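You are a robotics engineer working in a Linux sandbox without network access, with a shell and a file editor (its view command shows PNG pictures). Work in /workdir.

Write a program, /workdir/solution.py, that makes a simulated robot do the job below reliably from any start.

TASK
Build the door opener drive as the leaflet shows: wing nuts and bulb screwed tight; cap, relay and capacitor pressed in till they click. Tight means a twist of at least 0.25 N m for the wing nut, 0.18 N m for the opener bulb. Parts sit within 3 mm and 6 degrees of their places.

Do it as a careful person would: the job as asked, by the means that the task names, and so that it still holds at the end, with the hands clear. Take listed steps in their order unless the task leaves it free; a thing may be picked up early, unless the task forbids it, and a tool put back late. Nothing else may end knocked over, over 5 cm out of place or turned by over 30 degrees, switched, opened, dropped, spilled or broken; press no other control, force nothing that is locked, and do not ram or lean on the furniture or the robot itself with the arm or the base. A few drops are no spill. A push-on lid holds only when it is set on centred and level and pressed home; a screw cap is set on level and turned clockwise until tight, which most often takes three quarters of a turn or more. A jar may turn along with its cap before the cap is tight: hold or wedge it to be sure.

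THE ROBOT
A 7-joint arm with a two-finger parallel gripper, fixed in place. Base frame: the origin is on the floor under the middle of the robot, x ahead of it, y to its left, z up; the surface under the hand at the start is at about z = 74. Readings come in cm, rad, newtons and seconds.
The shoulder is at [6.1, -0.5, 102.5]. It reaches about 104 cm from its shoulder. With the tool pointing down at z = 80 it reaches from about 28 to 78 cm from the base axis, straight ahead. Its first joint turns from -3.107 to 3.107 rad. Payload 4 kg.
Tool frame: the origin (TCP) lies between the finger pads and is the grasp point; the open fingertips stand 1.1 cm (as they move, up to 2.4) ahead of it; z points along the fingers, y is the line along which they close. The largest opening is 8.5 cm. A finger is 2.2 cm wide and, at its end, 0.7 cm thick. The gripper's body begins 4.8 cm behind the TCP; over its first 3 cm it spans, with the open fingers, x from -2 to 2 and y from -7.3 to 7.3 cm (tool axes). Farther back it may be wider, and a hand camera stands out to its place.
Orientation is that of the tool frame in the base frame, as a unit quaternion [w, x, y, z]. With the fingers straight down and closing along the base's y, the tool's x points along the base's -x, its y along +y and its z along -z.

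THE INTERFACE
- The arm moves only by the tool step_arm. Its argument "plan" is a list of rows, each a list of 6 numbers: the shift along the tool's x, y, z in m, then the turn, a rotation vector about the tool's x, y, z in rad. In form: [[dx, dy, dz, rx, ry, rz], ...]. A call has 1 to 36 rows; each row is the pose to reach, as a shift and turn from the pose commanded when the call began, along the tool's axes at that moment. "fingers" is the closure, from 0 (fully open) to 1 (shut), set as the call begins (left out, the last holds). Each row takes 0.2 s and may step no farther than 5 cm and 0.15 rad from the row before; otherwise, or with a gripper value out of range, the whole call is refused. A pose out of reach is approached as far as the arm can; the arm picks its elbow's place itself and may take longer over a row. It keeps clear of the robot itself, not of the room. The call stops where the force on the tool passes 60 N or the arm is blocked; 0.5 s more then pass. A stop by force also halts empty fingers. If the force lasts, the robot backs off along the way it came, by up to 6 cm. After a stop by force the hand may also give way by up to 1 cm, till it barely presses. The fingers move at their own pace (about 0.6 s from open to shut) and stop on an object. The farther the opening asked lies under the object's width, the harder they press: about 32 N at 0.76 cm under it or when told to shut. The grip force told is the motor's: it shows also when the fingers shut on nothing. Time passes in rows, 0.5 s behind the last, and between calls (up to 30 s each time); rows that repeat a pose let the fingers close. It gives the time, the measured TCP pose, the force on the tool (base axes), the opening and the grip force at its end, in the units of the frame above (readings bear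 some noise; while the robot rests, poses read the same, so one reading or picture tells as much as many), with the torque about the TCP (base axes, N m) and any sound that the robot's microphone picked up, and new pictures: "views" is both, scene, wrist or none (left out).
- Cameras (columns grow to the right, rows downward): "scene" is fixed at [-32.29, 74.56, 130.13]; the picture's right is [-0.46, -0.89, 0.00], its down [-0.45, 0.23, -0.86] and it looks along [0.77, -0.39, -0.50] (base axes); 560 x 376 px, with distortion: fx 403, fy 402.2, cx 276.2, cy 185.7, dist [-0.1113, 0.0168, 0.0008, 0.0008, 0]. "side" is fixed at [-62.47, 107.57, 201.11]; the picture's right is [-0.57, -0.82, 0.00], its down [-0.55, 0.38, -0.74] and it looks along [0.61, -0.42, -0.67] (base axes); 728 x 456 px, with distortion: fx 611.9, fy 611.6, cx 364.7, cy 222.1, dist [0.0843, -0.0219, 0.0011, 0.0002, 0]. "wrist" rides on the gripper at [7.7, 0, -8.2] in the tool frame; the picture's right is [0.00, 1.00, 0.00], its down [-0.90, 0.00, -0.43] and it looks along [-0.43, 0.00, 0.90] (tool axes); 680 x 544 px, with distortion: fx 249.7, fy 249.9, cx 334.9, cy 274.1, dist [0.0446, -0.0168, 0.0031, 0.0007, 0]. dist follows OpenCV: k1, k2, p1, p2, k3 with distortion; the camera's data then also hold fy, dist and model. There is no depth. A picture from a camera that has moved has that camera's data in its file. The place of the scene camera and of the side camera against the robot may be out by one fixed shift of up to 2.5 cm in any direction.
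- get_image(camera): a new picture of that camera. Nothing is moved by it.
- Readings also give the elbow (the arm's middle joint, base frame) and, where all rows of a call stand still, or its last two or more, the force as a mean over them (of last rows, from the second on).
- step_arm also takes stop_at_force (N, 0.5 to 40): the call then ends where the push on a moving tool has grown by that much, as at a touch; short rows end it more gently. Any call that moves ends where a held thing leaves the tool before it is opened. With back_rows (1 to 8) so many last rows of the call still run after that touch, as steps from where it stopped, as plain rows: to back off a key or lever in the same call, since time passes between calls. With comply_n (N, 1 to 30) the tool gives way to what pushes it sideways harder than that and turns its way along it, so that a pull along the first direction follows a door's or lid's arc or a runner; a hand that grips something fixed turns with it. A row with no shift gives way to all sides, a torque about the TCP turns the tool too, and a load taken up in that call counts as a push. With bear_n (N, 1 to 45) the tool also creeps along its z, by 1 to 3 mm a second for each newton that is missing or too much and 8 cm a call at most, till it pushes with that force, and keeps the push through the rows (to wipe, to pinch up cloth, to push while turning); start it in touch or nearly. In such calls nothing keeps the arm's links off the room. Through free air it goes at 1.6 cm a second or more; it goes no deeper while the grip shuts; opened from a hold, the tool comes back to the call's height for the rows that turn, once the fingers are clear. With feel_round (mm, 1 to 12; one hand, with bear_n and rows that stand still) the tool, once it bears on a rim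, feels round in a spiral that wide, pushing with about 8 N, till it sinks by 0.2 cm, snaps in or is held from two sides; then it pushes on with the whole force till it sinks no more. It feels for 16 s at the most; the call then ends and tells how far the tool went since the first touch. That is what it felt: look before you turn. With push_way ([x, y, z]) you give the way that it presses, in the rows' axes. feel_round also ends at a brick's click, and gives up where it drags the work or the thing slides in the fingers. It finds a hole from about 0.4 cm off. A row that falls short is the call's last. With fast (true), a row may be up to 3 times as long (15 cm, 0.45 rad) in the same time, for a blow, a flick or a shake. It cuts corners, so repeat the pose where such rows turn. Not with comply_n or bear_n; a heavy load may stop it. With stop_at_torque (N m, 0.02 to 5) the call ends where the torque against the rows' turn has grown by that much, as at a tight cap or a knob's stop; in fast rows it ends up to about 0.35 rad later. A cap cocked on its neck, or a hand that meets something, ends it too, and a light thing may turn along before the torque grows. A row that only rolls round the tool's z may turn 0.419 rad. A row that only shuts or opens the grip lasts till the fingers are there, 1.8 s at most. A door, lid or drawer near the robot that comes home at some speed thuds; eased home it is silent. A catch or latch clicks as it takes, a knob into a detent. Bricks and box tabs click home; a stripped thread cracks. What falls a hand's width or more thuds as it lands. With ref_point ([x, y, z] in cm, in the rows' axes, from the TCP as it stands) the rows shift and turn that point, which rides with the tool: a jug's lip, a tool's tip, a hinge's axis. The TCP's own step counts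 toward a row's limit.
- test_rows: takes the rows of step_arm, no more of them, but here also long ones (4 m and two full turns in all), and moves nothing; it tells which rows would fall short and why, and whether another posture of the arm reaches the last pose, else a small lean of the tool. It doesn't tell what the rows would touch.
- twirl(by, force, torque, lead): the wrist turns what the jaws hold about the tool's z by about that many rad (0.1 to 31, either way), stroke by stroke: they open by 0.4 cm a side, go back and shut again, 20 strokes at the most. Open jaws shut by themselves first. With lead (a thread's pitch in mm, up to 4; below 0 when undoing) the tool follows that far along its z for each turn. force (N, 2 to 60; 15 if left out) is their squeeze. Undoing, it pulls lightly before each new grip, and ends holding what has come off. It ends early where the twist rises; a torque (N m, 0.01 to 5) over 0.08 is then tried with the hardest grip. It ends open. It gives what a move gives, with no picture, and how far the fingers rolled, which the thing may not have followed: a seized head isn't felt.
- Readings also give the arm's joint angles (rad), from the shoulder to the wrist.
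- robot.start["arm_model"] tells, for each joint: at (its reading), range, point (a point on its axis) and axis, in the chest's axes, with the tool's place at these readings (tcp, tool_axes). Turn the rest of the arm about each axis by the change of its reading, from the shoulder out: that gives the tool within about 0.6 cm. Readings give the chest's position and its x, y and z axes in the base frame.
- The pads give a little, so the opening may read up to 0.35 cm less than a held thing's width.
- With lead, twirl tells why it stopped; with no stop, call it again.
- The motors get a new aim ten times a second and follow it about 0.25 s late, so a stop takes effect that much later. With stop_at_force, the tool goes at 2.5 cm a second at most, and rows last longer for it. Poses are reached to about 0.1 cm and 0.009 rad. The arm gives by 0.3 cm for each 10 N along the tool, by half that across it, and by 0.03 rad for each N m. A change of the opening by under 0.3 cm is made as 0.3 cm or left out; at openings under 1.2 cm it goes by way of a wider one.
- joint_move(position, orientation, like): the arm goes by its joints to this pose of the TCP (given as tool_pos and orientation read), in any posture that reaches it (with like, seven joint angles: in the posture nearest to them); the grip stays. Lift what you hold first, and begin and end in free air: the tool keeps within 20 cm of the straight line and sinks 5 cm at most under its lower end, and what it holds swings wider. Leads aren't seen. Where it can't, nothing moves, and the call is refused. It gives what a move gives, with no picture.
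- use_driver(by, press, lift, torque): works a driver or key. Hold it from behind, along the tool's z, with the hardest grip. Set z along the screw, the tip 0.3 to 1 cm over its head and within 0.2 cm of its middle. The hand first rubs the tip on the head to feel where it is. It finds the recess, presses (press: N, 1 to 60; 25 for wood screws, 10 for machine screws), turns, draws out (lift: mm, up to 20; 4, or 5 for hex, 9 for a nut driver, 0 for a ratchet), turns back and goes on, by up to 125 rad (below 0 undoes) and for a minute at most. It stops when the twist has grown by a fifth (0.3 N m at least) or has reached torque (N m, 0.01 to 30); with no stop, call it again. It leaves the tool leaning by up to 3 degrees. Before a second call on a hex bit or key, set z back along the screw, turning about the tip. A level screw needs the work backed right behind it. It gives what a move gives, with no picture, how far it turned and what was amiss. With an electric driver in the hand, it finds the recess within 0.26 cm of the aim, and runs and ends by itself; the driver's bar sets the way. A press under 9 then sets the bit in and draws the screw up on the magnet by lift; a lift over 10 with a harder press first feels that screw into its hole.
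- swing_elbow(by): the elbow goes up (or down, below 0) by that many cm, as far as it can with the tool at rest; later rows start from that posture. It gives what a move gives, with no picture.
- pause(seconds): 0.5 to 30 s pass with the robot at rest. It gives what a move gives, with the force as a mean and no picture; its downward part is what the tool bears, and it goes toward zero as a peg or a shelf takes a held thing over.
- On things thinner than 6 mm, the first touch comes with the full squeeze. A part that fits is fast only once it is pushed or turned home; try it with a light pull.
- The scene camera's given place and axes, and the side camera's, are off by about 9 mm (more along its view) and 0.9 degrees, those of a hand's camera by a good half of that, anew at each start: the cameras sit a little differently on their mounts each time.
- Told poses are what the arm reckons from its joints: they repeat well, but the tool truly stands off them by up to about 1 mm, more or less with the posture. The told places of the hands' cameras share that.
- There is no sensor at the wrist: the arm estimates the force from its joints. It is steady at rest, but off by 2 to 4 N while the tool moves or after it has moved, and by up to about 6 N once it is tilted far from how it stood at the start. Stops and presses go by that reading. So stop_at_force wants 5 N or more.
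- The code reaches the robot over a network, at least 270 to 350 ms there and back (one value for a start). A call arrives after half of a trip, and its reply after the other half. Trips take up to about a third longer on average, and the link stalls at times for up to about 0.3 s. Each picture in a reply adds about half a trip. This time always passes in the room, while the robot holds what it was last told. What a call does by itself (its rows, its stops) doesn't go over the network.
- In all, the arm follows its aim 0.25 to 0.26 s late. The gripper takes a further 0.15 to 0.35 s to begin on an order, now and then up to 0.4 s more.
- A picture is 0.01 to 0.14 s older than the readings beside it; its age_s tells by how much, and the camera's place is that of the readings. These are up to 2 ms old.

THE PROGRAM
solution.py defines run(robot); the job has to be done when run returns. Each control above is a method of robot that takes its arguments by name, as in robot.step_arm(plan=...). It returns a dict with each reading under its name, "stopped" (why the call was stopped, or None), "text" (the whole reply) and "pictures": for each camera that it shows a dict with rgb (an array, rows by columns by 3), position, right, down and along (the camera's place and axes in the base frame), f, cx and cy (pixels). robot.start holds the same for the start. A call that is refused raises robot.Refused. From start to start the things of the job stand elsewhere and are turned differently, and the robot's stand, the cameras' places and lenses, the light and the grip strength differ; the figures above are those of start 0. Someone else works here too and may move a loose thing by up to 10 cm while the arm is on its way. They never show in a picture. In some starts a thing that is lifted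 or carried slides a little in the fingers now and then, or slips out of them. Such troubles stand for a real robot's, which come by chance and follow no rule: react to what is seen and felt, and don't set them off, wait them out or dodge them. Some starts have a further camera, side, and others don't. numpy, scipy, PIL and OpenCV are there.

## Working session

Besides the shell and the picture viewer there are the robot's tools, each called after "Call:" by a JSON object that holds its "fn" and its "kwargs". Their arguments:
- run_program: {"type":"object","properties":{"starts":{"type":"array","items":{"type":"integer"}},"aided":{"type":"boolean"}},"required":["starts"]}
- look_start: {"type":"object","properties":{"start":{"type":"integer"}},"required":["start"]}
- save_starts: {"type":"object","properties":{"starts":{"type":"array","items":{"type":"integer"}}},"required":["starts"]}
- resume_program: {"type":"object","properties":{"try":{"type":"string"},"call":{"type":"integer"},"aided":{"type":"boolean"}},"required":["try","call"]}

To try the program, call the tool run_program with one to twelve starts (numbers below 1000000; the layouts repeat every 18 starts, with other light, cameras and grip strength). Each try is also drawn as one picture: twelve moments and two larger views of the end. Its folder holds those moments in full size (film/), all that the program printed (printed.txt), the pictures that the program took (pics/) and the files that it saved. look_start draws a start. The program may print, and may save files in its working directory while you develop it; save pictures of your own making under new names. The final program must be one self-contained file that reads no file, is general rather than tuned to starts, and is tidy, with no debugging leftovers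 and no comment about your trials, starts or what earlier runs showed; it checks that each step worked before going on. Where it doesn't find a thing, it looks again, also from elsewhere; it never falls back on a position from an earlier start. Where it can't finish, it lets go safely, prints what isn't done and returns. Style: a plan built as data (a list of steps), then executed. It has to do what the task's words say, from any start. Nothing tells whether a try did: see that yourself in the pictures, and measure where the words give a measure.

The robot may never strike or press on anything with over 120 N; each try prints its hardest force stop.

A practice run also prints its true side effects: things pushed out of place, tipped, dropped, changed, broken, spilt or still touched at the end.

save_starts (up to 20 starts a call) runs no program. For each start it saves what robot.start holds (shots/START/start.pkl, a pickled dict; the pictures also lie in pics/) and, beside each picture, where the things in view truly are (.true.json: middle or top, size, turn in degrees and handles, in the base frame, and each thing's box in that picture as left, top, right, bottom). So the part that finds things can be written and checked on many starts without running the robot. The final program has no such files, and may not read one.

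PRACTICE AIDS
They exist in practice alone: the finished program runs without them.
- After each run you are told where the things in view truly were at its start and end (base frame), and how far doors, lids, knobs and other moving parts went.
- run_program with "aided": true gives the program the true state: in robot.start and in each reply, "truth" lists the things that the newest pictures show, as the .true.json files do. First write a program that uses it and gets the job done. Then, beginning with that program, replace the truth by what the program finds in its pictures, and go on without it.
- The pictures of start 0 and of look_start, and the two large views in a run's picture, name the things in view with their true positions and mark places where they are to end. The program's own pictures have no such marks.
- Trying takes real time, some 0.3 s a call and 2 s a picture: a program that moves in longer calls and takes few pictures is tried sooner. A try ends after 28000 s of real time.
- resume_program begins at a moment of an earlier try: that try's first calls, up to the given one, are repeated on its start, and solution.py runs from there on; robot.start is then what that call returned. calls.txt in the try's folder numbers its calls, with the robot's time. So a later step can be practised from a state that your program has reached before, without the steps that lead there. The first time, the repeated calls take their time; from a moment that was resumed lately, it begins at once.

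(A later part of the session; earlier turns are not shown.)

View /workdir/pics/a.png

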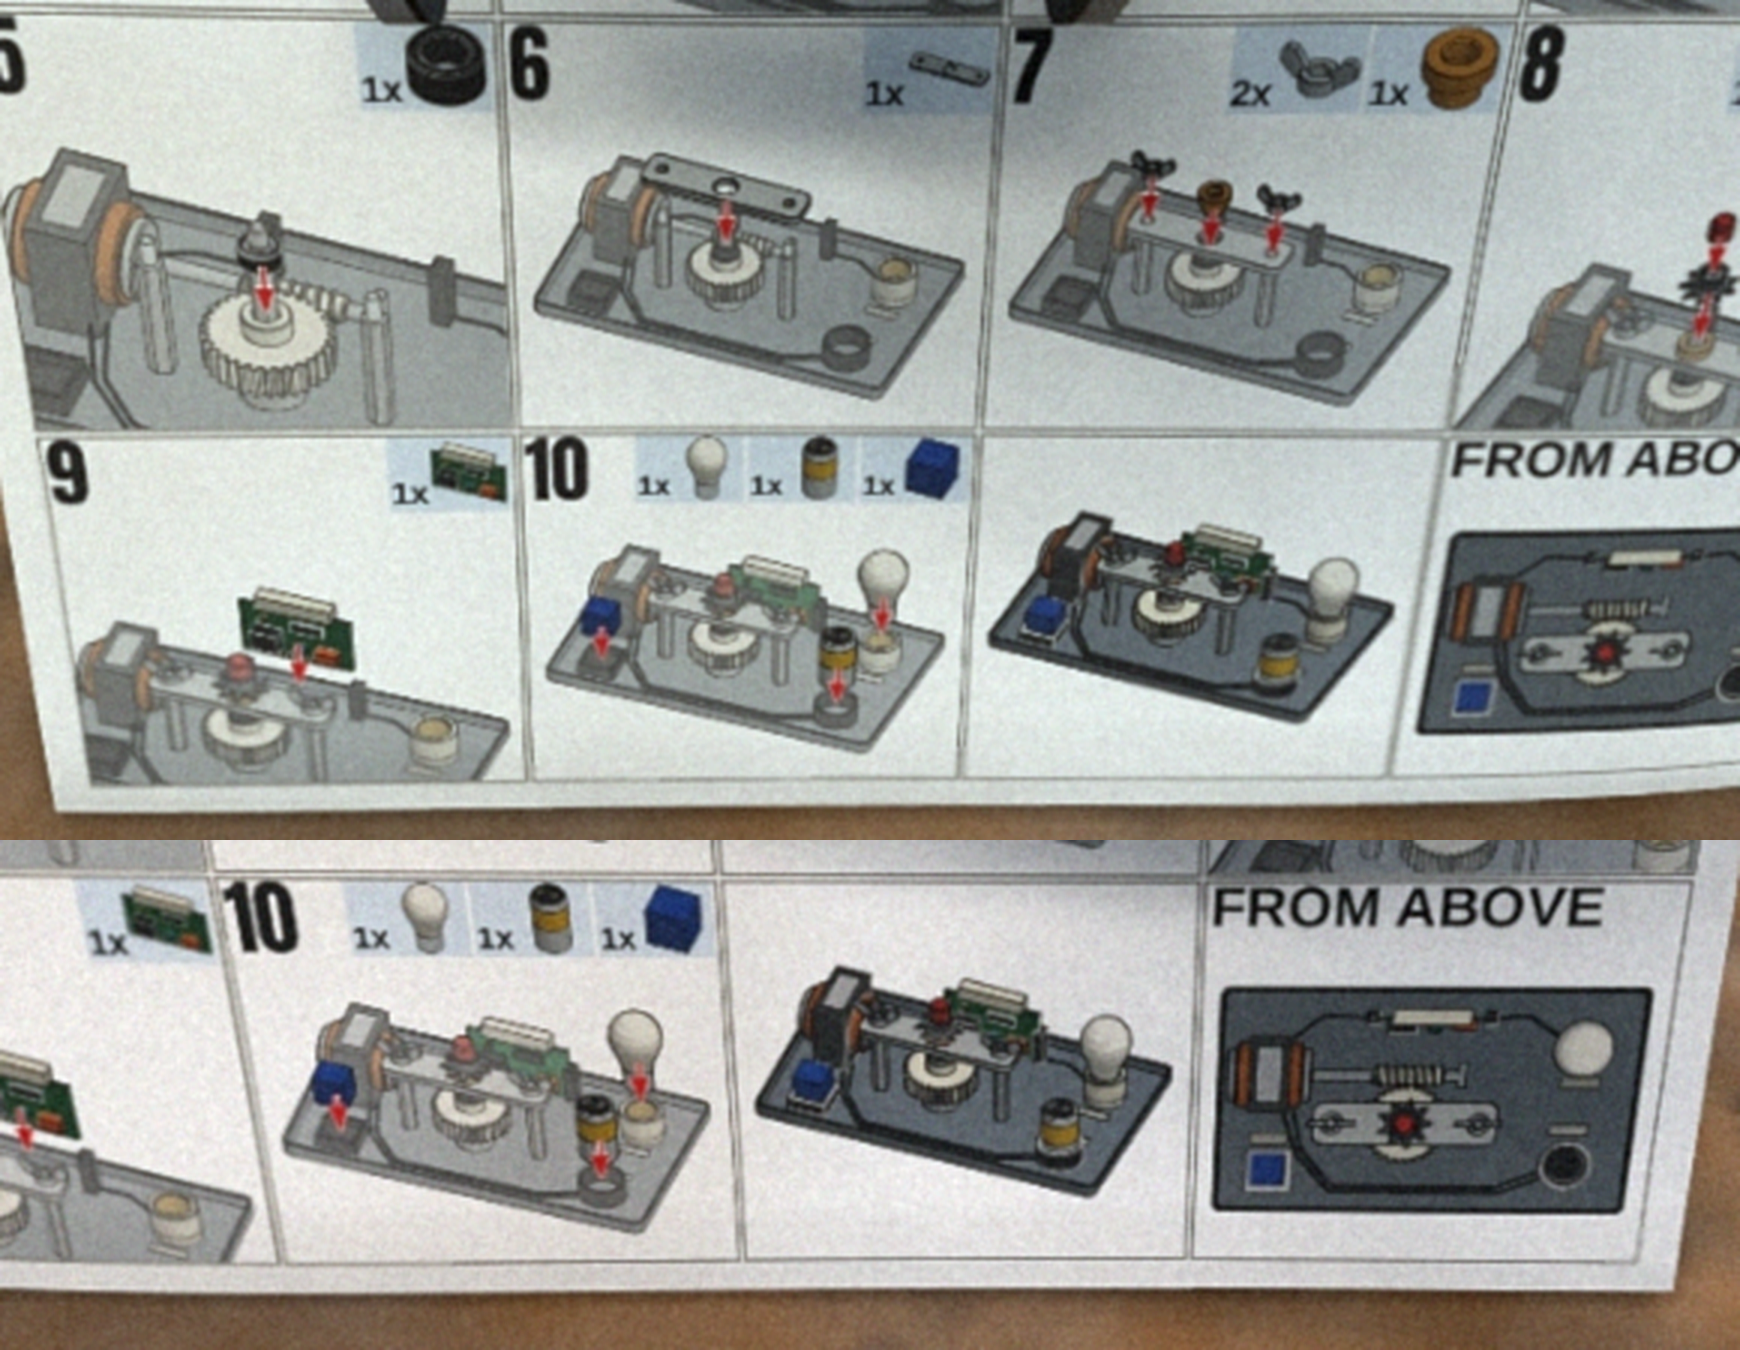

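```bash
cd /workdir; python3 -c "
import pickle,numpy as np
for i in range(18):
    d=pickle.load(open(f'shots/{i}/start.pkl','rb'))
    p=d['tool_pos']; print(i,np.round(np.degrees(np.arctan2(p[1],p[0]-6))),d['joint angles'],d['width'], d['arm_model']['point'][0], d['arm_model']['point'][1])
"
```

```text
0 30.0 [0.096, 0.274, -0.569, 1.445, 0.147, 1.464, 2.478] 8.53 [6.0, 0.0, -12.84] [6.05, -0.54, 0.0]
1 -64.0 [-1.108, 0.284, 0.019, 1.403, -0.005, 1.454, -2.014] 8.51 [6.0, 0.0, -12.84] [5.52, -0.24, 0.0]
2 -18.0 [-0.042, 0.216, 0.36, 1.489, -0.077, 1.45, -2.738] 8.53 [6.0, 0.0, -12.84] [5.98, -0.54, 0.0]
3 68.0 [1.18, 0.302, 0.003, 1.461, -0.002, 1.379, 1.967] 8.52 [6.0, 0.0, -12.84] [6.5, -0.21, 0.0]
4 13.0 [-0.559, 0.424, -1.199, 1.417, 0.394, 1.562, 2.531] 8.51 [6.0, 0.0, -12.84] [5.71, -0.46, 0.0]
5 10.0 [-0.785, 0.478, -1.466, 1.569, 0.475, 1.527, 2.454] 8.51 [6.0, 0.0, -12.84] [5.62, -0.38, 0.0]
6 75.0 [1.264, 0.356, -0.07, 1.566, 0.026, 1.22, 1.805] 8.52 [6.0, 0.0, -12.84] [6.51, -0.16, 0.0]
7 65.0 [1.121, 0.319, -0.007, 1.566, 0.002, 1.258, 2.016] 8.53 [6.0, 0.0, -12.84] [6.48, -0.23, 0.0]
8 65.0 [1.119, 0.307, -0.023, 1.513, 0.007, 1.321, 1.998] 8.52 [6.0, 0.0, -12.84] [6.48, -0.23, 0.0]
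9 11.0 [-0.056, 0.485, -0.398, 1.405, 0.188, 1.288, 2.787] 8.53 [6.0, 0.0, -12.84] [5.97, -0.54, 0.0]
10 72.0 [1.251, 0.302, 0.002, 1.384, 0.0, 1.456, 1.892] 8.5 [6.0, 0.0, -12.84] [6.51, -0.17, 0.0]
11 44.0 [0.658, 0.253, -0.136, 1.482, 0.033, 1.41, 2.349] 8.53 [6.0, 0.0, -12.84] [6.33, -0.43, 0.0]
12 16.0 [-0.279, 0.29, -0.752, 1.422, 0.195, 1.504, 2.677] 8.53 [6.0, 0.0, -12.84] [5.85, -0.52, 0.0]
13 3.0 [-0.796, 0.698, -1.621, 1.492, 0.7, 1.663, 2.377] 8.5 [6.0, 0.0, -12.84] [5.62, -0.38, 0.0]
14 59.0 [0.976, 0.286, -0.059, 1.485, 0.017, 1.372, 2.103] 8.53 [6.0, 0.0, -12.84] [6.45, -0.3, 0.0]
15 96.0 [1.67, 0.354, -0.014, 1.319, 0.005, 1.47, 1.456] 8.52 [6.0, 0.0, -12.84] [6.53, 0.05, 0.0]
16 60.0 [1.004, 0.286, -0.059, 1.471, 0.017, 1.384, 2.079] 8.53 [6.0, 0.0, -12.84] [6.45, -0.29, 0.0]
17 7.0 [-0.641, 0.417, -1.108, 1.555, 0.377, 1.403, 2.646] 8.51 [6.0, 0.0, -12.84] [5.68, -0.43, 0.0]
```

View /workdir/runs/003_start8/film.png

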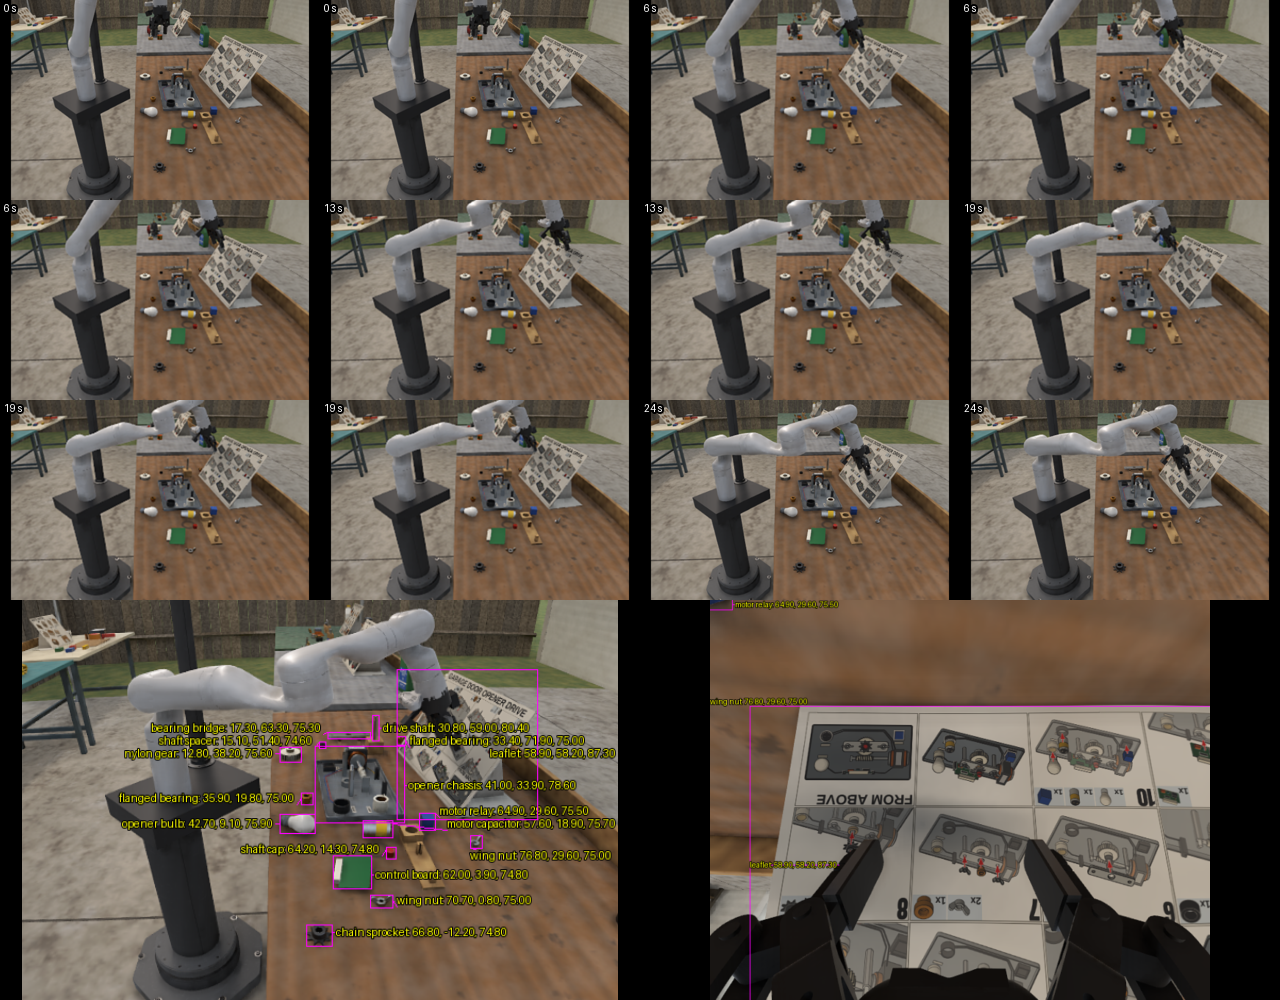

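```bash
cd /workdir; cat > dev/lib0.py <<'EOF'
import numpy as np, pickle, os, sys, time
from scipy.spatial.transform import Rotation as Rot

def quat_R(q):
    return Rot.from_quat([q[1],q[2],q[3],q[0]]).as_matrix()
def R_quat(R):
    q=Rot.from_matrix(R).as_quat(); return [float(q[3]),float(q[0]),float(q[1]),float(q[2])]
def rot(v): return Rot.from_rotvec(v).as_matrix()
def Rz(a): return rot([0,0,a])
def Ry(a): return rot([0,a,0])
def Rx(a): return rot([a,0,0])
FLIP=np.diag([1.,-1,-1])
SH=np.array([6.,0,102.5])
def azim(p): return np.arctan2(p[1]-SH[1],p[0]-SH[0])
def wrap(a): return (a+np.pi)%(2*np.pi)-np.pi
def hand(phi,lean=0.0,toward=0.0):
    """camera side = phi; fingers lean toward"""
    return Rz(toward)@Ry(-lean)@Rz(phi-toward)@FLIP
def lean_for(p,maxd=70):
    a=azim(p)
    for l in np.radians(np.arange(0,60,1.)):
        w=np.array(p)-31*hand(0,l,a)[:,2]
        if np.linalg.norm(w-SH)<maxd: return l
    return l
class Arm:
    def __init__(s,robot):
        s.r=robot; s.last=robot.start; s.sync(); s.log=[]
    def sync(s):
        s.p=np.array(s.last['tool_pos'],float); s.R=quat_R(s.last['orientation'])
    def send(s,poses,**kw):
        for i in range(0,len(poses),36):
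            ch=poses[i:i+36]
            plan=[[*map(float,s.R.T@(p-s.p)/100),*map(float,Rot.from_matrix(s.R.T@R).as_rotvec())] for p,R in ch]
            k=dict(kw)
            if i+36<len(poses): k.pop('views',None)
            s.last=s.r.step_arm(plan=plan,**k)
            s.p,s.R=ch[-1]
            if s.last['stopped'] or 'short' in s.last['text']:
                print('STOP',s.last['stopped'],[l for l in s.last['text'].split('\n') if 'short' in l]); s.sync(); break
        if s.last.get('pictures'): s.log.append({k:v for k,v in s.last.items()})
        return s.last
    def go(s,p,R=None,step=4.0,turn=0.12,hold=0,**kw):
        R=s.R if R is None else R
        p=np.array(p,float)
        w=Rot.from_matrix(s.R.T@R).as_rotvec()
        n=int(max(1,np.ceil(np.linalg.norm(p-s.p)/step),np.ceil(np.linalg.norm(w)/turn)))
        return s.send([(s.p+(p-s.p)*k/n,s.R@rot(w*k/n)) for k in range(1,n+1)]+[(p,R)]*hold,**kw)
    def polar(s,p,R,**kw):
        """arc about the shoulder; roll never passes the camera-inward direction"""
        p=np.array(p,float)
        def split(p,R):
            a=azim(p); Rl=Rz(-a)@R@FLIP
            z=Rl[:,2]; ax=np.cross([0,0,1],z); n=np.linalg.norm(ax)
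            sw=ax/n*np.arctan2(n,z[2]) if n>1e-9 else np.zeros(3)
            T=rot(sw).T@Rl
            return np.array([a,np.hypot(*(p-SH)[:2]),p[2],sw[0],sw[1],np.arctan2(T[1,0],T[0,0])])
        def join(v):
            return np.array([SH[0]+v[1]*np.cos(v[0]),SH[1]+v[1]*np.sin(v[0]),v[2]]),Rz(v[0])@rot([v[3],v[4],0])@Rz(v[5])@FLIP
        A,B=split(s.p,s.R),split(p,R)
        n=1
        while True:
            P=[(s.p,s.R)]+[join(A+(B-A)*k/n) for k in range(1,n+1)]
            if all(np.linalg.norm(a[0]-b[0])<4.5 and Rot.from_matrix(a[1].T@b[1]).magnitude()<0.14 for a,b in zip(P,P[1:])): break
            n+=1
        return s.send(P[1:],**kw)
    def brief(s,tag=''):
        r=s.last
        print(tag,'t',r['clock'],'p',r['tool_pos'],'err',np.round(np.array(r['tool_pos'])-s.p,2),'F',r['contact_force'],'T',r['torque'],'w',r['width'],r['finger_force'],'q',r['joint angles'],r['stopped'] or '')
    def dump(s):
        pickle.dump(s.log,open('log.pkl','wb'))
EOF
cat > solution.py <<'EOF'
exec(open('/workdir/dev/lib0.py').read())
def run(robot):
    a=Arm(robot)
    T=robot.start['truth']
    C=np.array([48.0,33.9,74]); yaw=np.radians(-45)
    ex=np.array([np.cos(yaw),np.sin(yaw),0]); ey=np.array([-np.sin(yaw),np.cos(yaw),0]); ez=np.array([0,0,1.])
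    def view(p,rel,lean=None,tow=None,tag=''):
        az=azim(p)
        l=lean_for(p) if lean is None else lean
        R=hand(az+np.radians(rel),l,az if tow is None else az+np.radians(tow))
        a.polar(p,R,views='wrist',hold=0) if False else a.polar(p,R)
        a.go(p,R,views='wrist'); a.brief(f'{len(a.log)-1} {tag}')
    a.go([a.p[0],a.p[1],104])
    # chassis
    for u,v,z,rel in [(0,-6,104,120),(0,-6,100,60),(0,-6,100,0),(0,-6,100,-60),(0,-6,100,-120),
                      (10,0,90,-90),(0,0,90,-90),(-10,0,91,-90),(-10,-3,91,0),(0,0,90,0),(10,0,90,0),(10,0,90,90),(0,0,90,90),(-10,0,91,90),(0,0,90,135),(0,4,88,135),(0,4,88,-135)]:
        view(C+ex*u+ey*v+ez*(z-74),rel,tag='chassis')
    a.go([a.p[0],a.p[1],95])
    for t in sorted(T,key=lambda t:azim(t['centre'])):
        if t['name'] in('leaflet','opener chassis'): continue
        p=np.array(t['centre']); z=max(t['foot_top_z'][1]+2.5,80.)
        for rel in (-100,60):
            az=azim(p); l=lean_for([p[0],p[1],95])
            a.polar([p[0],p[1],95]-8*np.sin(l)*np.array([np.cos(az),np.sin(az),0]),hand(az+np.radians(rel),l,az))
            if t['name']=='flanged bearing' and p[1]>58 and rel==60: continue
            view(np.array([p[0],p[1],z]),rel,tag=t['name'])
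            a.go([a.p[0],a.p[1],95]-8*np.sin(l)*np.array([np.cos(az),np.sin(az),0]))
    a.dump()
EOF
```

```text
(no output)
```

Call:
{"fn": "run_program", "kwargs": {"starts": [5], "aided": true}}

```text
start 5: the program ran to its end; ended at 314 s after 145 calls; force stops 0; side effects: none; picture: runs/004_start5/film.png
truly, at the start (base frame, cm): flanged bearing middle [22.7, 43.0, 75.0], turned 102.0 degrees; flanged bearing middle [43.1, 60.5, 75.0], turned -41.0 degrees; drive shaft middle [37.8, 59.0, 80.4], turned -45.0 degrees; nylon gear middle [28.7, 51.8, 75.6], turned 19.0 degrees; shaft spacer middle [13.2, 63.2, 74.6], turned 59.0 degrees; bearing bridge middle [24.4, 63.3, 75.3], turned 45.0 degrees; chain sprocket middle [63.9, 39.8, 74.8], turned 45.0 degrees; control board middle [73.3, 10.0, 74.8], turned -6.0 degrees; wing nut middle [48.7, 9.3, 75.0], turned 137.0 degrees; wing nut middle [37.7, 18.6, 75.0], turned 130.0 degrees; shaft cap middle [57.2, -2.8, 74.8], turned 69.0 degrees; motor capacitor middle [62.1, 4.1, 75.7], turned -97.0 degrees; motor relay middle [79.3, -2.5, 75.5], turned -159.0 degrees; opener bulb middle [85.3, 26.9, 75.9], turned 171.0 degrees
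truly, at the end (base frame, cm): flanged bearing middle [22.7, 43.0, 75.0], turned 102.0 degrees; flanged bearing middle [43.1, 60.5, 75.0], turned -41.0 degrees; drive shaft middle [37.8, 59.0, 80.4], turned -45.0 degrees; nylon gear middle [28.7, 51.8, 75.6], turned 19.0 degrees; shaft spacer middle [13.2, 63.2, 74.6], turned 59.0 degrees; bearing bridge middle [24.4, 63.3, 75.3], turned 45.0 degrees; chain sprocket middle [63.9, 39.8, 74.8], turned 45.0 degrees; control board middle [73.3, 10.0, 74.8], turned -6.0 degrees; wing nut middle [48.7, 9.3, 75.0], turned 137.0 degrees; wing nut middle [37.7, 18.6, 75.0], turned 130.0 degrees; shaft cap middle [57.2, -2.8, 74.8], turned 69.0 degrees; motor capacitor middle [62.1, 4.1, 75.7], turned -97.0 degrees; motor relay middle [79.3, -2.5, 75.5], turned -159.0 degrees; opener bulb middle [85.3, 26.9, 75.9], turned 171.0 degrees; opener chassis middle [48.1, 33.9, 78.6], turned -45.0 degrees
.175, 2.103, -0.185, 0.513, -1.559] 
30 wing nut t 187.4 p [37.74, 18.65, 80.01] err [0.04 0.05 0.01] F [-0.7, -0.6, 0.6] T [0.01, -0.05, 0.02] w 8.51 0.0 q [0.382, 0.555, -0.192, 2.094, 0.201, 0.508, 0.852] 
31 chain sprocket t 196.6 p [63.97, 39.85, 80.04] err [0.07 0.05 0.04] F [-0.8, -1.5, -0.8] T [0.25, -0.18, 0.11] w 8.51 0.1 q [0.693, 1.175, 0.33, 0.663, -0.316, 1.299, -1.63] 
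32 chain sprocket t 205.7 p [63.95, 39.84, 80.04] err [0.05 0.04 0.04] F [0.2, 0.1, -0.9] T [0.0, 0.06, -0.05] w 8.51 0.1 q [0.581, 1.175, -0.066, 0.648, 0.063, 1.285, 1.025] 
33 flanged bearing t 214.6 p [43.2, 60.55, 80.08] err [0.1  0.05 0.08] F [0.2, -2.3, -1.0] T [0.3, 0.14, -0.11] w 8.51 0.1 q [1.089, 1.178, 0.264, 0.646, -0.255, 1.283, -1.653] 
34 drive shaft t 228.1 p [37.85, 59.04, 88.93] err [0.05 0.04 0.03] F [0.1, -1.9, -1.7] T [0.18, 0.19, -0.03] w 8.51 0.0 q [1.182, 1.03, 0.354, 0.702, -0.3, 1.443, -1.628] 
35 drive shaft t 236.4 p [37.86, 59.06, 88.96] err [0.06 0.06 0.06] F [-0.8, -1.1, -0.6] T [0.23, -0.01, -0.05] w 8.51 0.0 q [1.037, 1.026, -0.12, 0.691, 0.103, 1.426, 1.011] 
36 nylon gear t 245.1 p [28.79, 51.85, 80.05] err [0.09 0.05 0.05] F [0.6, -0.4, 0.1] T [0.04, 0.06, -0.03] w 8.51 0.1 q [1.368, 0.874, 0.398, 1.386, -0.375, 0.955, -1.47] 
37 nylon gear t 255.6 p [28.78, 51.84, 80.07] err [0.08 0.04 0.07] F [0.4, -0.6, -1.2] T [0.03, 0.1, 0.06] w 8.51 0.0 q [1.052, 0.866, -0.19, 1.368, 0.183, 0.923, 0.915] 
38 flanged bearing t 264.6 p [22.75, 43.06, 80.01] err [0.05 0.06 0.01] F [0.5, -1.8, -0.1] T [0.19, 0.06, -0.03] w 8.51 0.1 q [1.438, 0.691, 0.367, 1.796, -0.358, 0.716, -1.417] 
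39 flanged bearing t 273.8 p [22.74, 43.1, 80.02] err [0.04 0.1  0.02] F [-0.9, -0.3, -1.3] T [-0.03, 0.01, -0.03] w 8.51 0.0 q [1.096, 0.684, -0.154, 1.778, 0.154, 0.688, 0.909] 
40 bearing bridge t 283.0 p [24.47, 63.33, 80.08] err [0.07 0.03 0.08] F [-0.2, -1.0, 0.3] T [0.07, 0.09, -0.02] w 8.51 0.0 q [1.428, 1.079, 0.386, 0.902, -0.36, 1.215, -1.566] 
41 bearing bridge t 292.2 p [24.44, 63.35, 80.07] err [0.04 0.05 0.07] F [1.1, -0.4, -1.1] T [0.05, 0.2, 0.0] w 8.51 0.1 q [1.271, 1.068, -0.037, 0.887, 0.033, 1.187, 1.03] 
42 shaft spacer t 301.2 p [13.32, 63.28, 80.07] err [0.12 0.08 0.07] F [-0.1, -2.0, -1.4] T [0.24, 0.19, -0.05] w 8.51 0.1 q [1.623, 1.023, 0.407, 1.038, -0.382, 1.147, -1.525] 
43 shaft spacer t 311.8 p [13.3, 63.21, 80.06] err [0.1  0.01 0.06] F [-0.6, -1.4, -0.5] T [0.2, -0.04, -0.12] w 8.51 0.1 q [1.407, 1.009, -0.108, 1.028, 0.099, 1.108, 0.995]
```

```bash
cd /workdir; cut -c1-60 runs/004_start5/printed.txt | head -32; cat > dev/mont.py <<'EOF'
import sys,pickle,numpy as np,cv2
def load(run):
    import glob
    d=glob.glob(f'/workdir/runs/{int(run):03d}_*')[0]
    return pickle.load(open(d+'/log.pkl','rb'))
def mont(ims,cols,out,labels=None):
    h,w=ims[0].shape[:2]; rows=-(-len(ims)//cols)
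    M=np.zeros((rows*h,cols*w,3),np.uint8)
    for k,im in enumerate(ims):
        im=im.copy()
        if labels is not None: cv2.putText(im,str(labels[k]),(4,18),0,0.6,(255,255,0),2)
        M[k//cols*h:k//cols*h+h,k%cols*w:k%cols*w+w]=im
    cv2.imwrite(out,M[...,::-1])
if __name__=='__main__':
    L=load(sys.argv[1]); idx=eval(sys.argv[2]); cols=int(sys.argv[3])
    box=eval(sys.argv[4]) if len(sys.argv)>4 else (0,0,680,544); sc=float(sys.argv[5]) if len(sys.argv)>5 else 1
    ims=[cv2.resize(L[i]['pictures']['wrist']['rgb'][box[1]:box[3],box[0]:box[2]],None,fx=sc,fy=sc,interpolation=cv2.INTER_CUBIC if sc>1 else cv2.INTER_AREA) for i in idx]
    mont(ims,cols,'/workdir/pics/a.png',list(idx))
EOF
python3 dev/mont.py 4 "[5,6,7,8,9,10,11,12,13]" 3 "(0,0,680,460)"
```

```text
0 chassis t 5.5 p [43.82, 29.63, 104.02] err [ 0.06 -0.03  0
1 chassis t 9.1 p [43.77, 29.64, 99.99] err [ 0.01 -0.02 -0.
2 chassis t 12.6 p [43.79, 29.66, 100.01] err [0.03 0.   0.0
3 chassis t 16.1 p [43.74, 29.68, 100.03] err [-0.02  0.02  
4 chassis t 19.6 p [43.78, 29.66, 100.02] err [0.02 0.   0.0
5 chassis t 22.3 p [55.11, 26.88, 90.03] err [0.04 0.05 0.03
6 chassis t 24.8 p [48.03, 33.93, 90.05] err [0.03 0.03 0.05
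7 chassis t 27.3 p [40.95, 40.96, 91.0] err [ 0.02 -0.01  0.
8 chassis t 31.6 p [38.82, 38.92, 91.01] err [0.01 0.07 0.01
9 chassis t 34.1 p [48.02, 33.88, 90.02] err [ 0.02 -0.02  0
10 chassis t 36.5 p [55.07, 26.85, 90.02] err [-0.    0.02  
11 chassis t 40.9 p [55.13, 26.87, 90.04] err [0.06 0.04 0.0
12 chassis t 43.4 p [48.0, 33.9, 89.99] err [ 0.    0.   -0.
13 chassis t 46.1 p [40.94, 40.98, 90.99] err [ 0.01  0.01 -
14 chassis t 49.2 p [48.06, 33.94, 90.03] err [0.06 0.04 0.0
15 chassis t 51.3 p [50.85, 36.74, 88.01] err [0.02 0.01 0.0
16 chassis t 60.0 p [50.86, 36.77, 87.99] err [ 0.03  0.04 -
17 shaft cap t 66.7 p [57.25, -2.77, 80.0] err [0.05 0.03 0.
18 shaft cap t 76.0 p [57.23, -2.8, 80.0] err [0.03 0.   0. 
19 motor relay t 85.1 p [79.33, -2.48, 79.96] err [ 0.03  0.
20 motor relay t 94.5 p [79.32, -2.46, 80.01] err [0.02 0.04
21 motor capacitor t 103.7 p [62.12, 4.14, 80.02] err [0.02 
22 motor capacitor t 112.9 p [62.12, 4.17, 79.99] err [ 0.02
23 control board t 123.6 p [73.32, 10.03, 79.95] err [ 0.02 
24 control board t 132.6 p [73.32, 10.03, 80.04] err [0.02 0
25 wing nut t 141.7 p [48.73, 9.28, 80.02] err [ 0.03 -0.02 
26 wing nut t 150.7 p [48.71, 9.34, 79.97] err [ 0.01  0.04 
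27 opener bulb t 159.9 p [85.33, 26.9, 81.78] err [ 0.03  0.
28 opener bulb t 169.4 p [85.3, 26.89, 81.85] err [ 0.   -0.
29 wing nut t 178.4 p [37.72, 18.59, 80.02] err [ 0.02 -0.01
30 wing nut t 187.4 p [37.74, 18.65, 80.01] err [0.04 0.05 0
31 chain sprocket t 196.6 p [63.97, 39.85, 80.04] err [0.07 
```

View /workdir/pics/a.png

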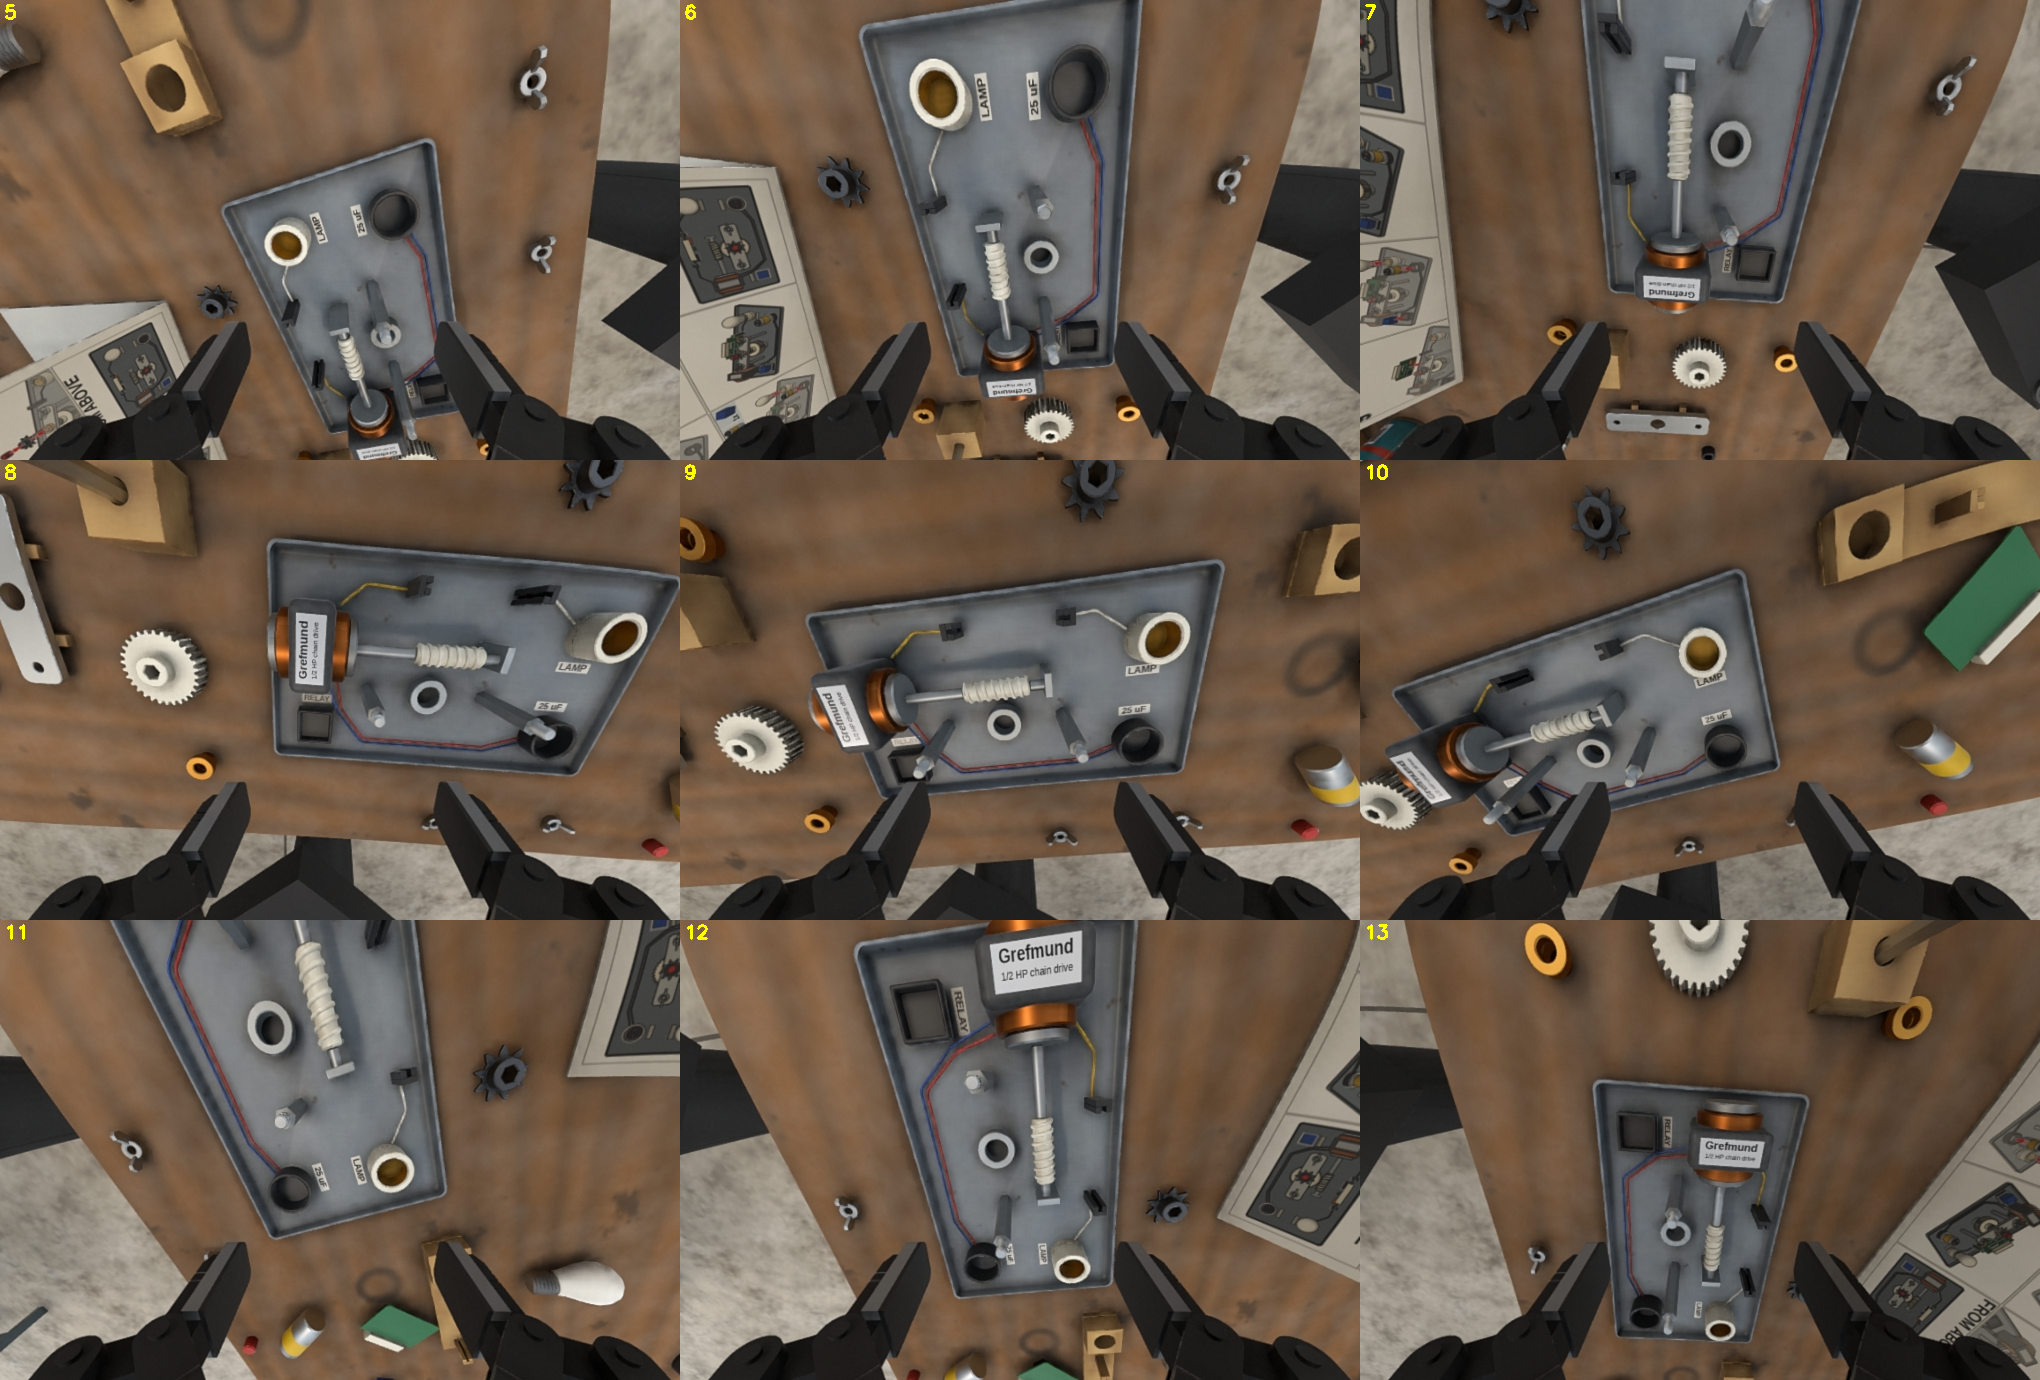

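```bash
cd /workdir; python3 dev/mont.py 4 "list(range(17,44))" 7 "(215,170,465,390)" 1.15
```

```text
(no output)
```

View /workdir/pics/a.png

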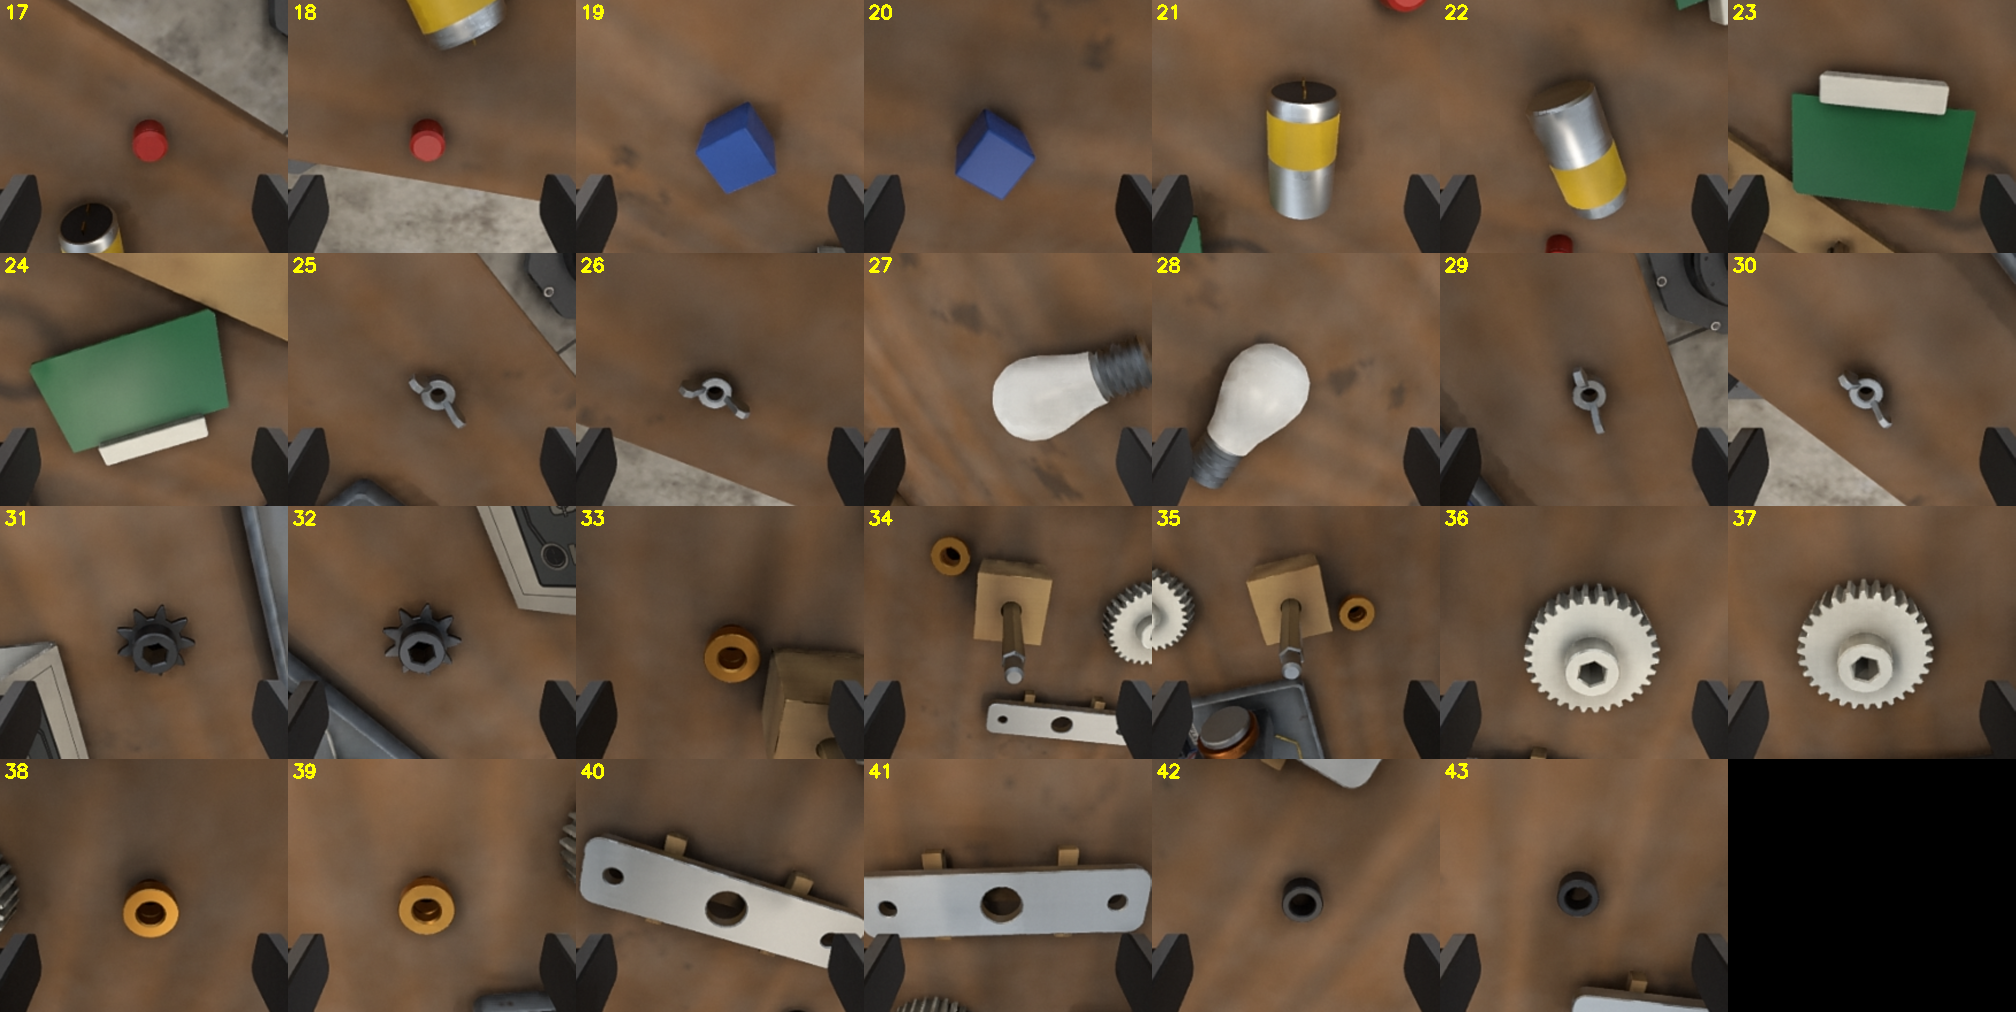

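```bash
cd /workdir; cat > dev/vis0.py <<'EOF'
import numpy as np, cv2, pickle, time
from scipy.spatial.transform import Rotation as Rot
from scipy.optimize import least_squares
from mont import load, mont
def rot(v): return Rot.from_rotvec(v).as_matrix()
class View:
    def __init__(s,pic,mount):
        s.rgb=pic['rgb']; s.p0=np.array(pic['position'],float)
        R=np.array([pic['right'],pic['down'],pic['along']],float).T
        u,_,vt=np.linalg.svd(R); s.R0=u@vt
        s.K=np.array([[pic['f'],0,pic['cx']],[0,pic['fy'],pic['cy']],[0,0,1]]); s.dist=np.array(pic['dist'],float)
        s.set(mount)
    def set(s,m):
        s.p=s.p0+s.R0@m[:3]; s.R=s.R0@rot(m[3:6])
    def proj(s,X):
        c=(np.asarray(X,float)-s.p)@s.R
        z=np.maximum(c[...,2],1e-3); x=c[...,0]/z; y=c[...,1]/z
        r2=np.minimum(x*x+y*y,4.0); k1,k2,p1,p2,_=s.dist
        g=1+k1*r2+k2*r2*r2
        return np.stack([s.K[0,0]*(x*g+2*p1*x*y+p2*(r2+2*x*x))+s.K[0,2],s.K[1,1]*(y*g+p1*(r2+2*y*y)+2*p2*x*y)+s.K[1,2]],-1)
    def norm(s,uv):
        uv=np.asarray(uv,float)
        return cv2.undistortPointsIter(uv.reshape(-1,1,2),s.K,s.dist,None,None,(3,30,1e-8)).reshape(uv.shape)
    def ray(s,uv):
        n=s.norm(uv); d=np.concatenate([n,np.ones(n.shape[:-1]+(1,))],-1)@s.R.T
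        return d/np.linalg.norm(d,axis=-1,keepdims=True)
    def at(s,uv,z):
        d=s.ray(uv); return s.p+d*((z-s.p[2])/d[...,2])[...,None]
    def ortho(s,o,ex,ey,w,h,res,img=None):
        u,v=np.meshgrid((np.arange(w)-(w-1)/2)*res,(np.arange(h)-(h-1)/2)*res)
        uv=s.proj(np.asarray(o)+u[...,None]*ex+v[...,None]*ey).astype(np.float32)
        return cv2.remap(s.rgb if img is None else img,uv[...,0],uv[...,1],cv2.INTER_CUBIC)
def tri(vs,uvs):
    A=np.zeros((3,3)); b=np.zeros(3)
    for v,uv in zip(vs,uvs):
        d=v.ray(np.array(uv,float)); P=np.eye(3)-np.outer(d,d); A+=P; b+=P@v.p
    return np.linalg.solve(A,b)
def features(v):
    res=0.1; c=v.at(np.array([340.,230]),74.); n=700
    ex,ey=np.array([1.,0,0]),np.array([0,-1.,0])
    g=cv2.cvtColor(v.rgb,cv2.COLOR_RGB2GRAY)
    m=np.zeros(g.shape,np.uint8); m[5:305,5:-5]=255; m[:440,270:410]=255
    o=v.ortho(c,ex,ey,n,n,res,g); mo=(v.ortho(c,ex,ey,n,n,res,m)>250).astype(np.uint8)
    k,d=cv2.SIFT_create(1500,contrastThreshold=0.015).detectAndCompute(o,mo)
    P=np.array([q.pt for q in k])-0.25
    X=c+((P[:,0]-(n-1)/2)*res)[:,None]*ex+((P[:,1]-(n-1)/2)*res)[:,None]*ey
    return v.proj(X),d,X,np.array([q.size for q in k])
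def calibrate(V,prior=1.0):
    F=[features(v) for v in V]; bf=cv2.BFMatcher()
    I=[];J=[];A=[];B=[]
    for i in range(len(V)):
        for j in range(i):
            for a,b in bf.knnMatch(F[i][1],F[j][1],k=2):
                if a.distance<0.7*b.distance and np.linalg.norm(F[i][2][a.queryIdx]-F[j][2][a.trainIdx])<4 and F[i][3][a.queryIdx]<15:
                    I.append(i);J.append(j);A.append(F[i][0][a.queryIdx]);B.append(F[j][0][a.trainIdx])
    I,J=np.array(I),np.array(J); h=lambda n:np.c_[n,np.ones(len(n))]
    a=h(V[0].norm(np.array(A))); b=h(V[0].norm(np.array(B)))
    R0=np.array([v.R0 for v in V]); p0=np.array([v.p0 for v in V])
    def geo(m):
        p=p0+R0@m[:3]; R=R0@rot(m[3:6])
        if len(m)>6: p=p+m[6:].reshape(-1,3)
        da=np.einsum('nij,nj->ni',R[I],a); db=np.einsum('nij,nj->ni',R[J],b)
        return p[I],da,p[J],db
    def res(m):
        pa,da,pb,db=geo(m); n=np.cross(da,db); n/=np.linalg.norm(n,axis=1)[:,None]+1e-9
        return ((pa-pb)*n).sum(1)
    m=np.zeros(6)
    for sc in (0.3,0.1,0.04):
        m=least_squares(res,m,loss='cauchy',f_scale=sc).x
    r=res(m); print(len(r),'matches; med',np.median(abs(r)),'mount',m.round(4))
    pa,da,pb,db=geo(m); n=np.cross(da,db); t=(np.cross(pb-pa,db)*n).sum(1)/(n*n).sum(1); X=pa+da*t[:,None]
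    return m,X[abs(r)<0.05],I,J,r
if __name__=='__main__':
    L=load(4)
    for idx in [range(5),range(17),range(44),[0,1,2,3,4,19,20,27,28]]:
        V=[View(L[i]['pictures']['wrist'],np.zeros(6)) for i in idx]
        t=time.time(); m,X,I,J,r=calibrate(V); print(time.time()-t)
        hh,e=np.histogram(X[:,2],np.arange(72,77,0.05)); k=np.argsort(-hh)[:6]; print(sorted(zip(e[k].round(2).tolist(),hh[k].tolist())))
EOF
cd dev; python3 vis0.py
```

```text
678 matches; med 0.043926194283294806 mount [-2.8153e+00  3.5153e+00 -5.4853e+00  1.3000e-03  1.4920e-01 -3.2540e-01]
0.9462010860443115
[(72.0, 0), (72.05, 0), (72.1, 0), (72.15, 0), (72.2, 0), (72.25, 0)]
4545 matches; med 0.048675777650871874 mount [-2.1990e-01  3.7187e+00 -7.3661e+00  7.0000e-04 -6.6000e-03  3.4000e-03]
3.1437127590179443
[(72.15, 1), (72.2, 0), (72.25, 0), (74.35, 2), (75.15, 1), (76.35, 2)]
5470 matches; med 0.05530722492053455 mount [-2.1840e-01  1.3051e+00 -2.2408e+00  1.5000e-03 -6.5000e-03  3.5000e-03]
6.749343633651733
[(76.65, 23), (76.7, 31), (76.75, 32), (76.8, 59), (76.85, 88), (76.9, 83)]
690 matches; med 0.043185479973182506 mount [-2.9007e+00  3.5775e+00 -5.5396e+00  1.2000e-03  1.5440e-01 -3.3630e-01]
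1.218285322189331
[(72.0, 0), (72.05, 0), (72.1, 0), (72.15, 0), (72.2, 0), (72.25, 0)]
```

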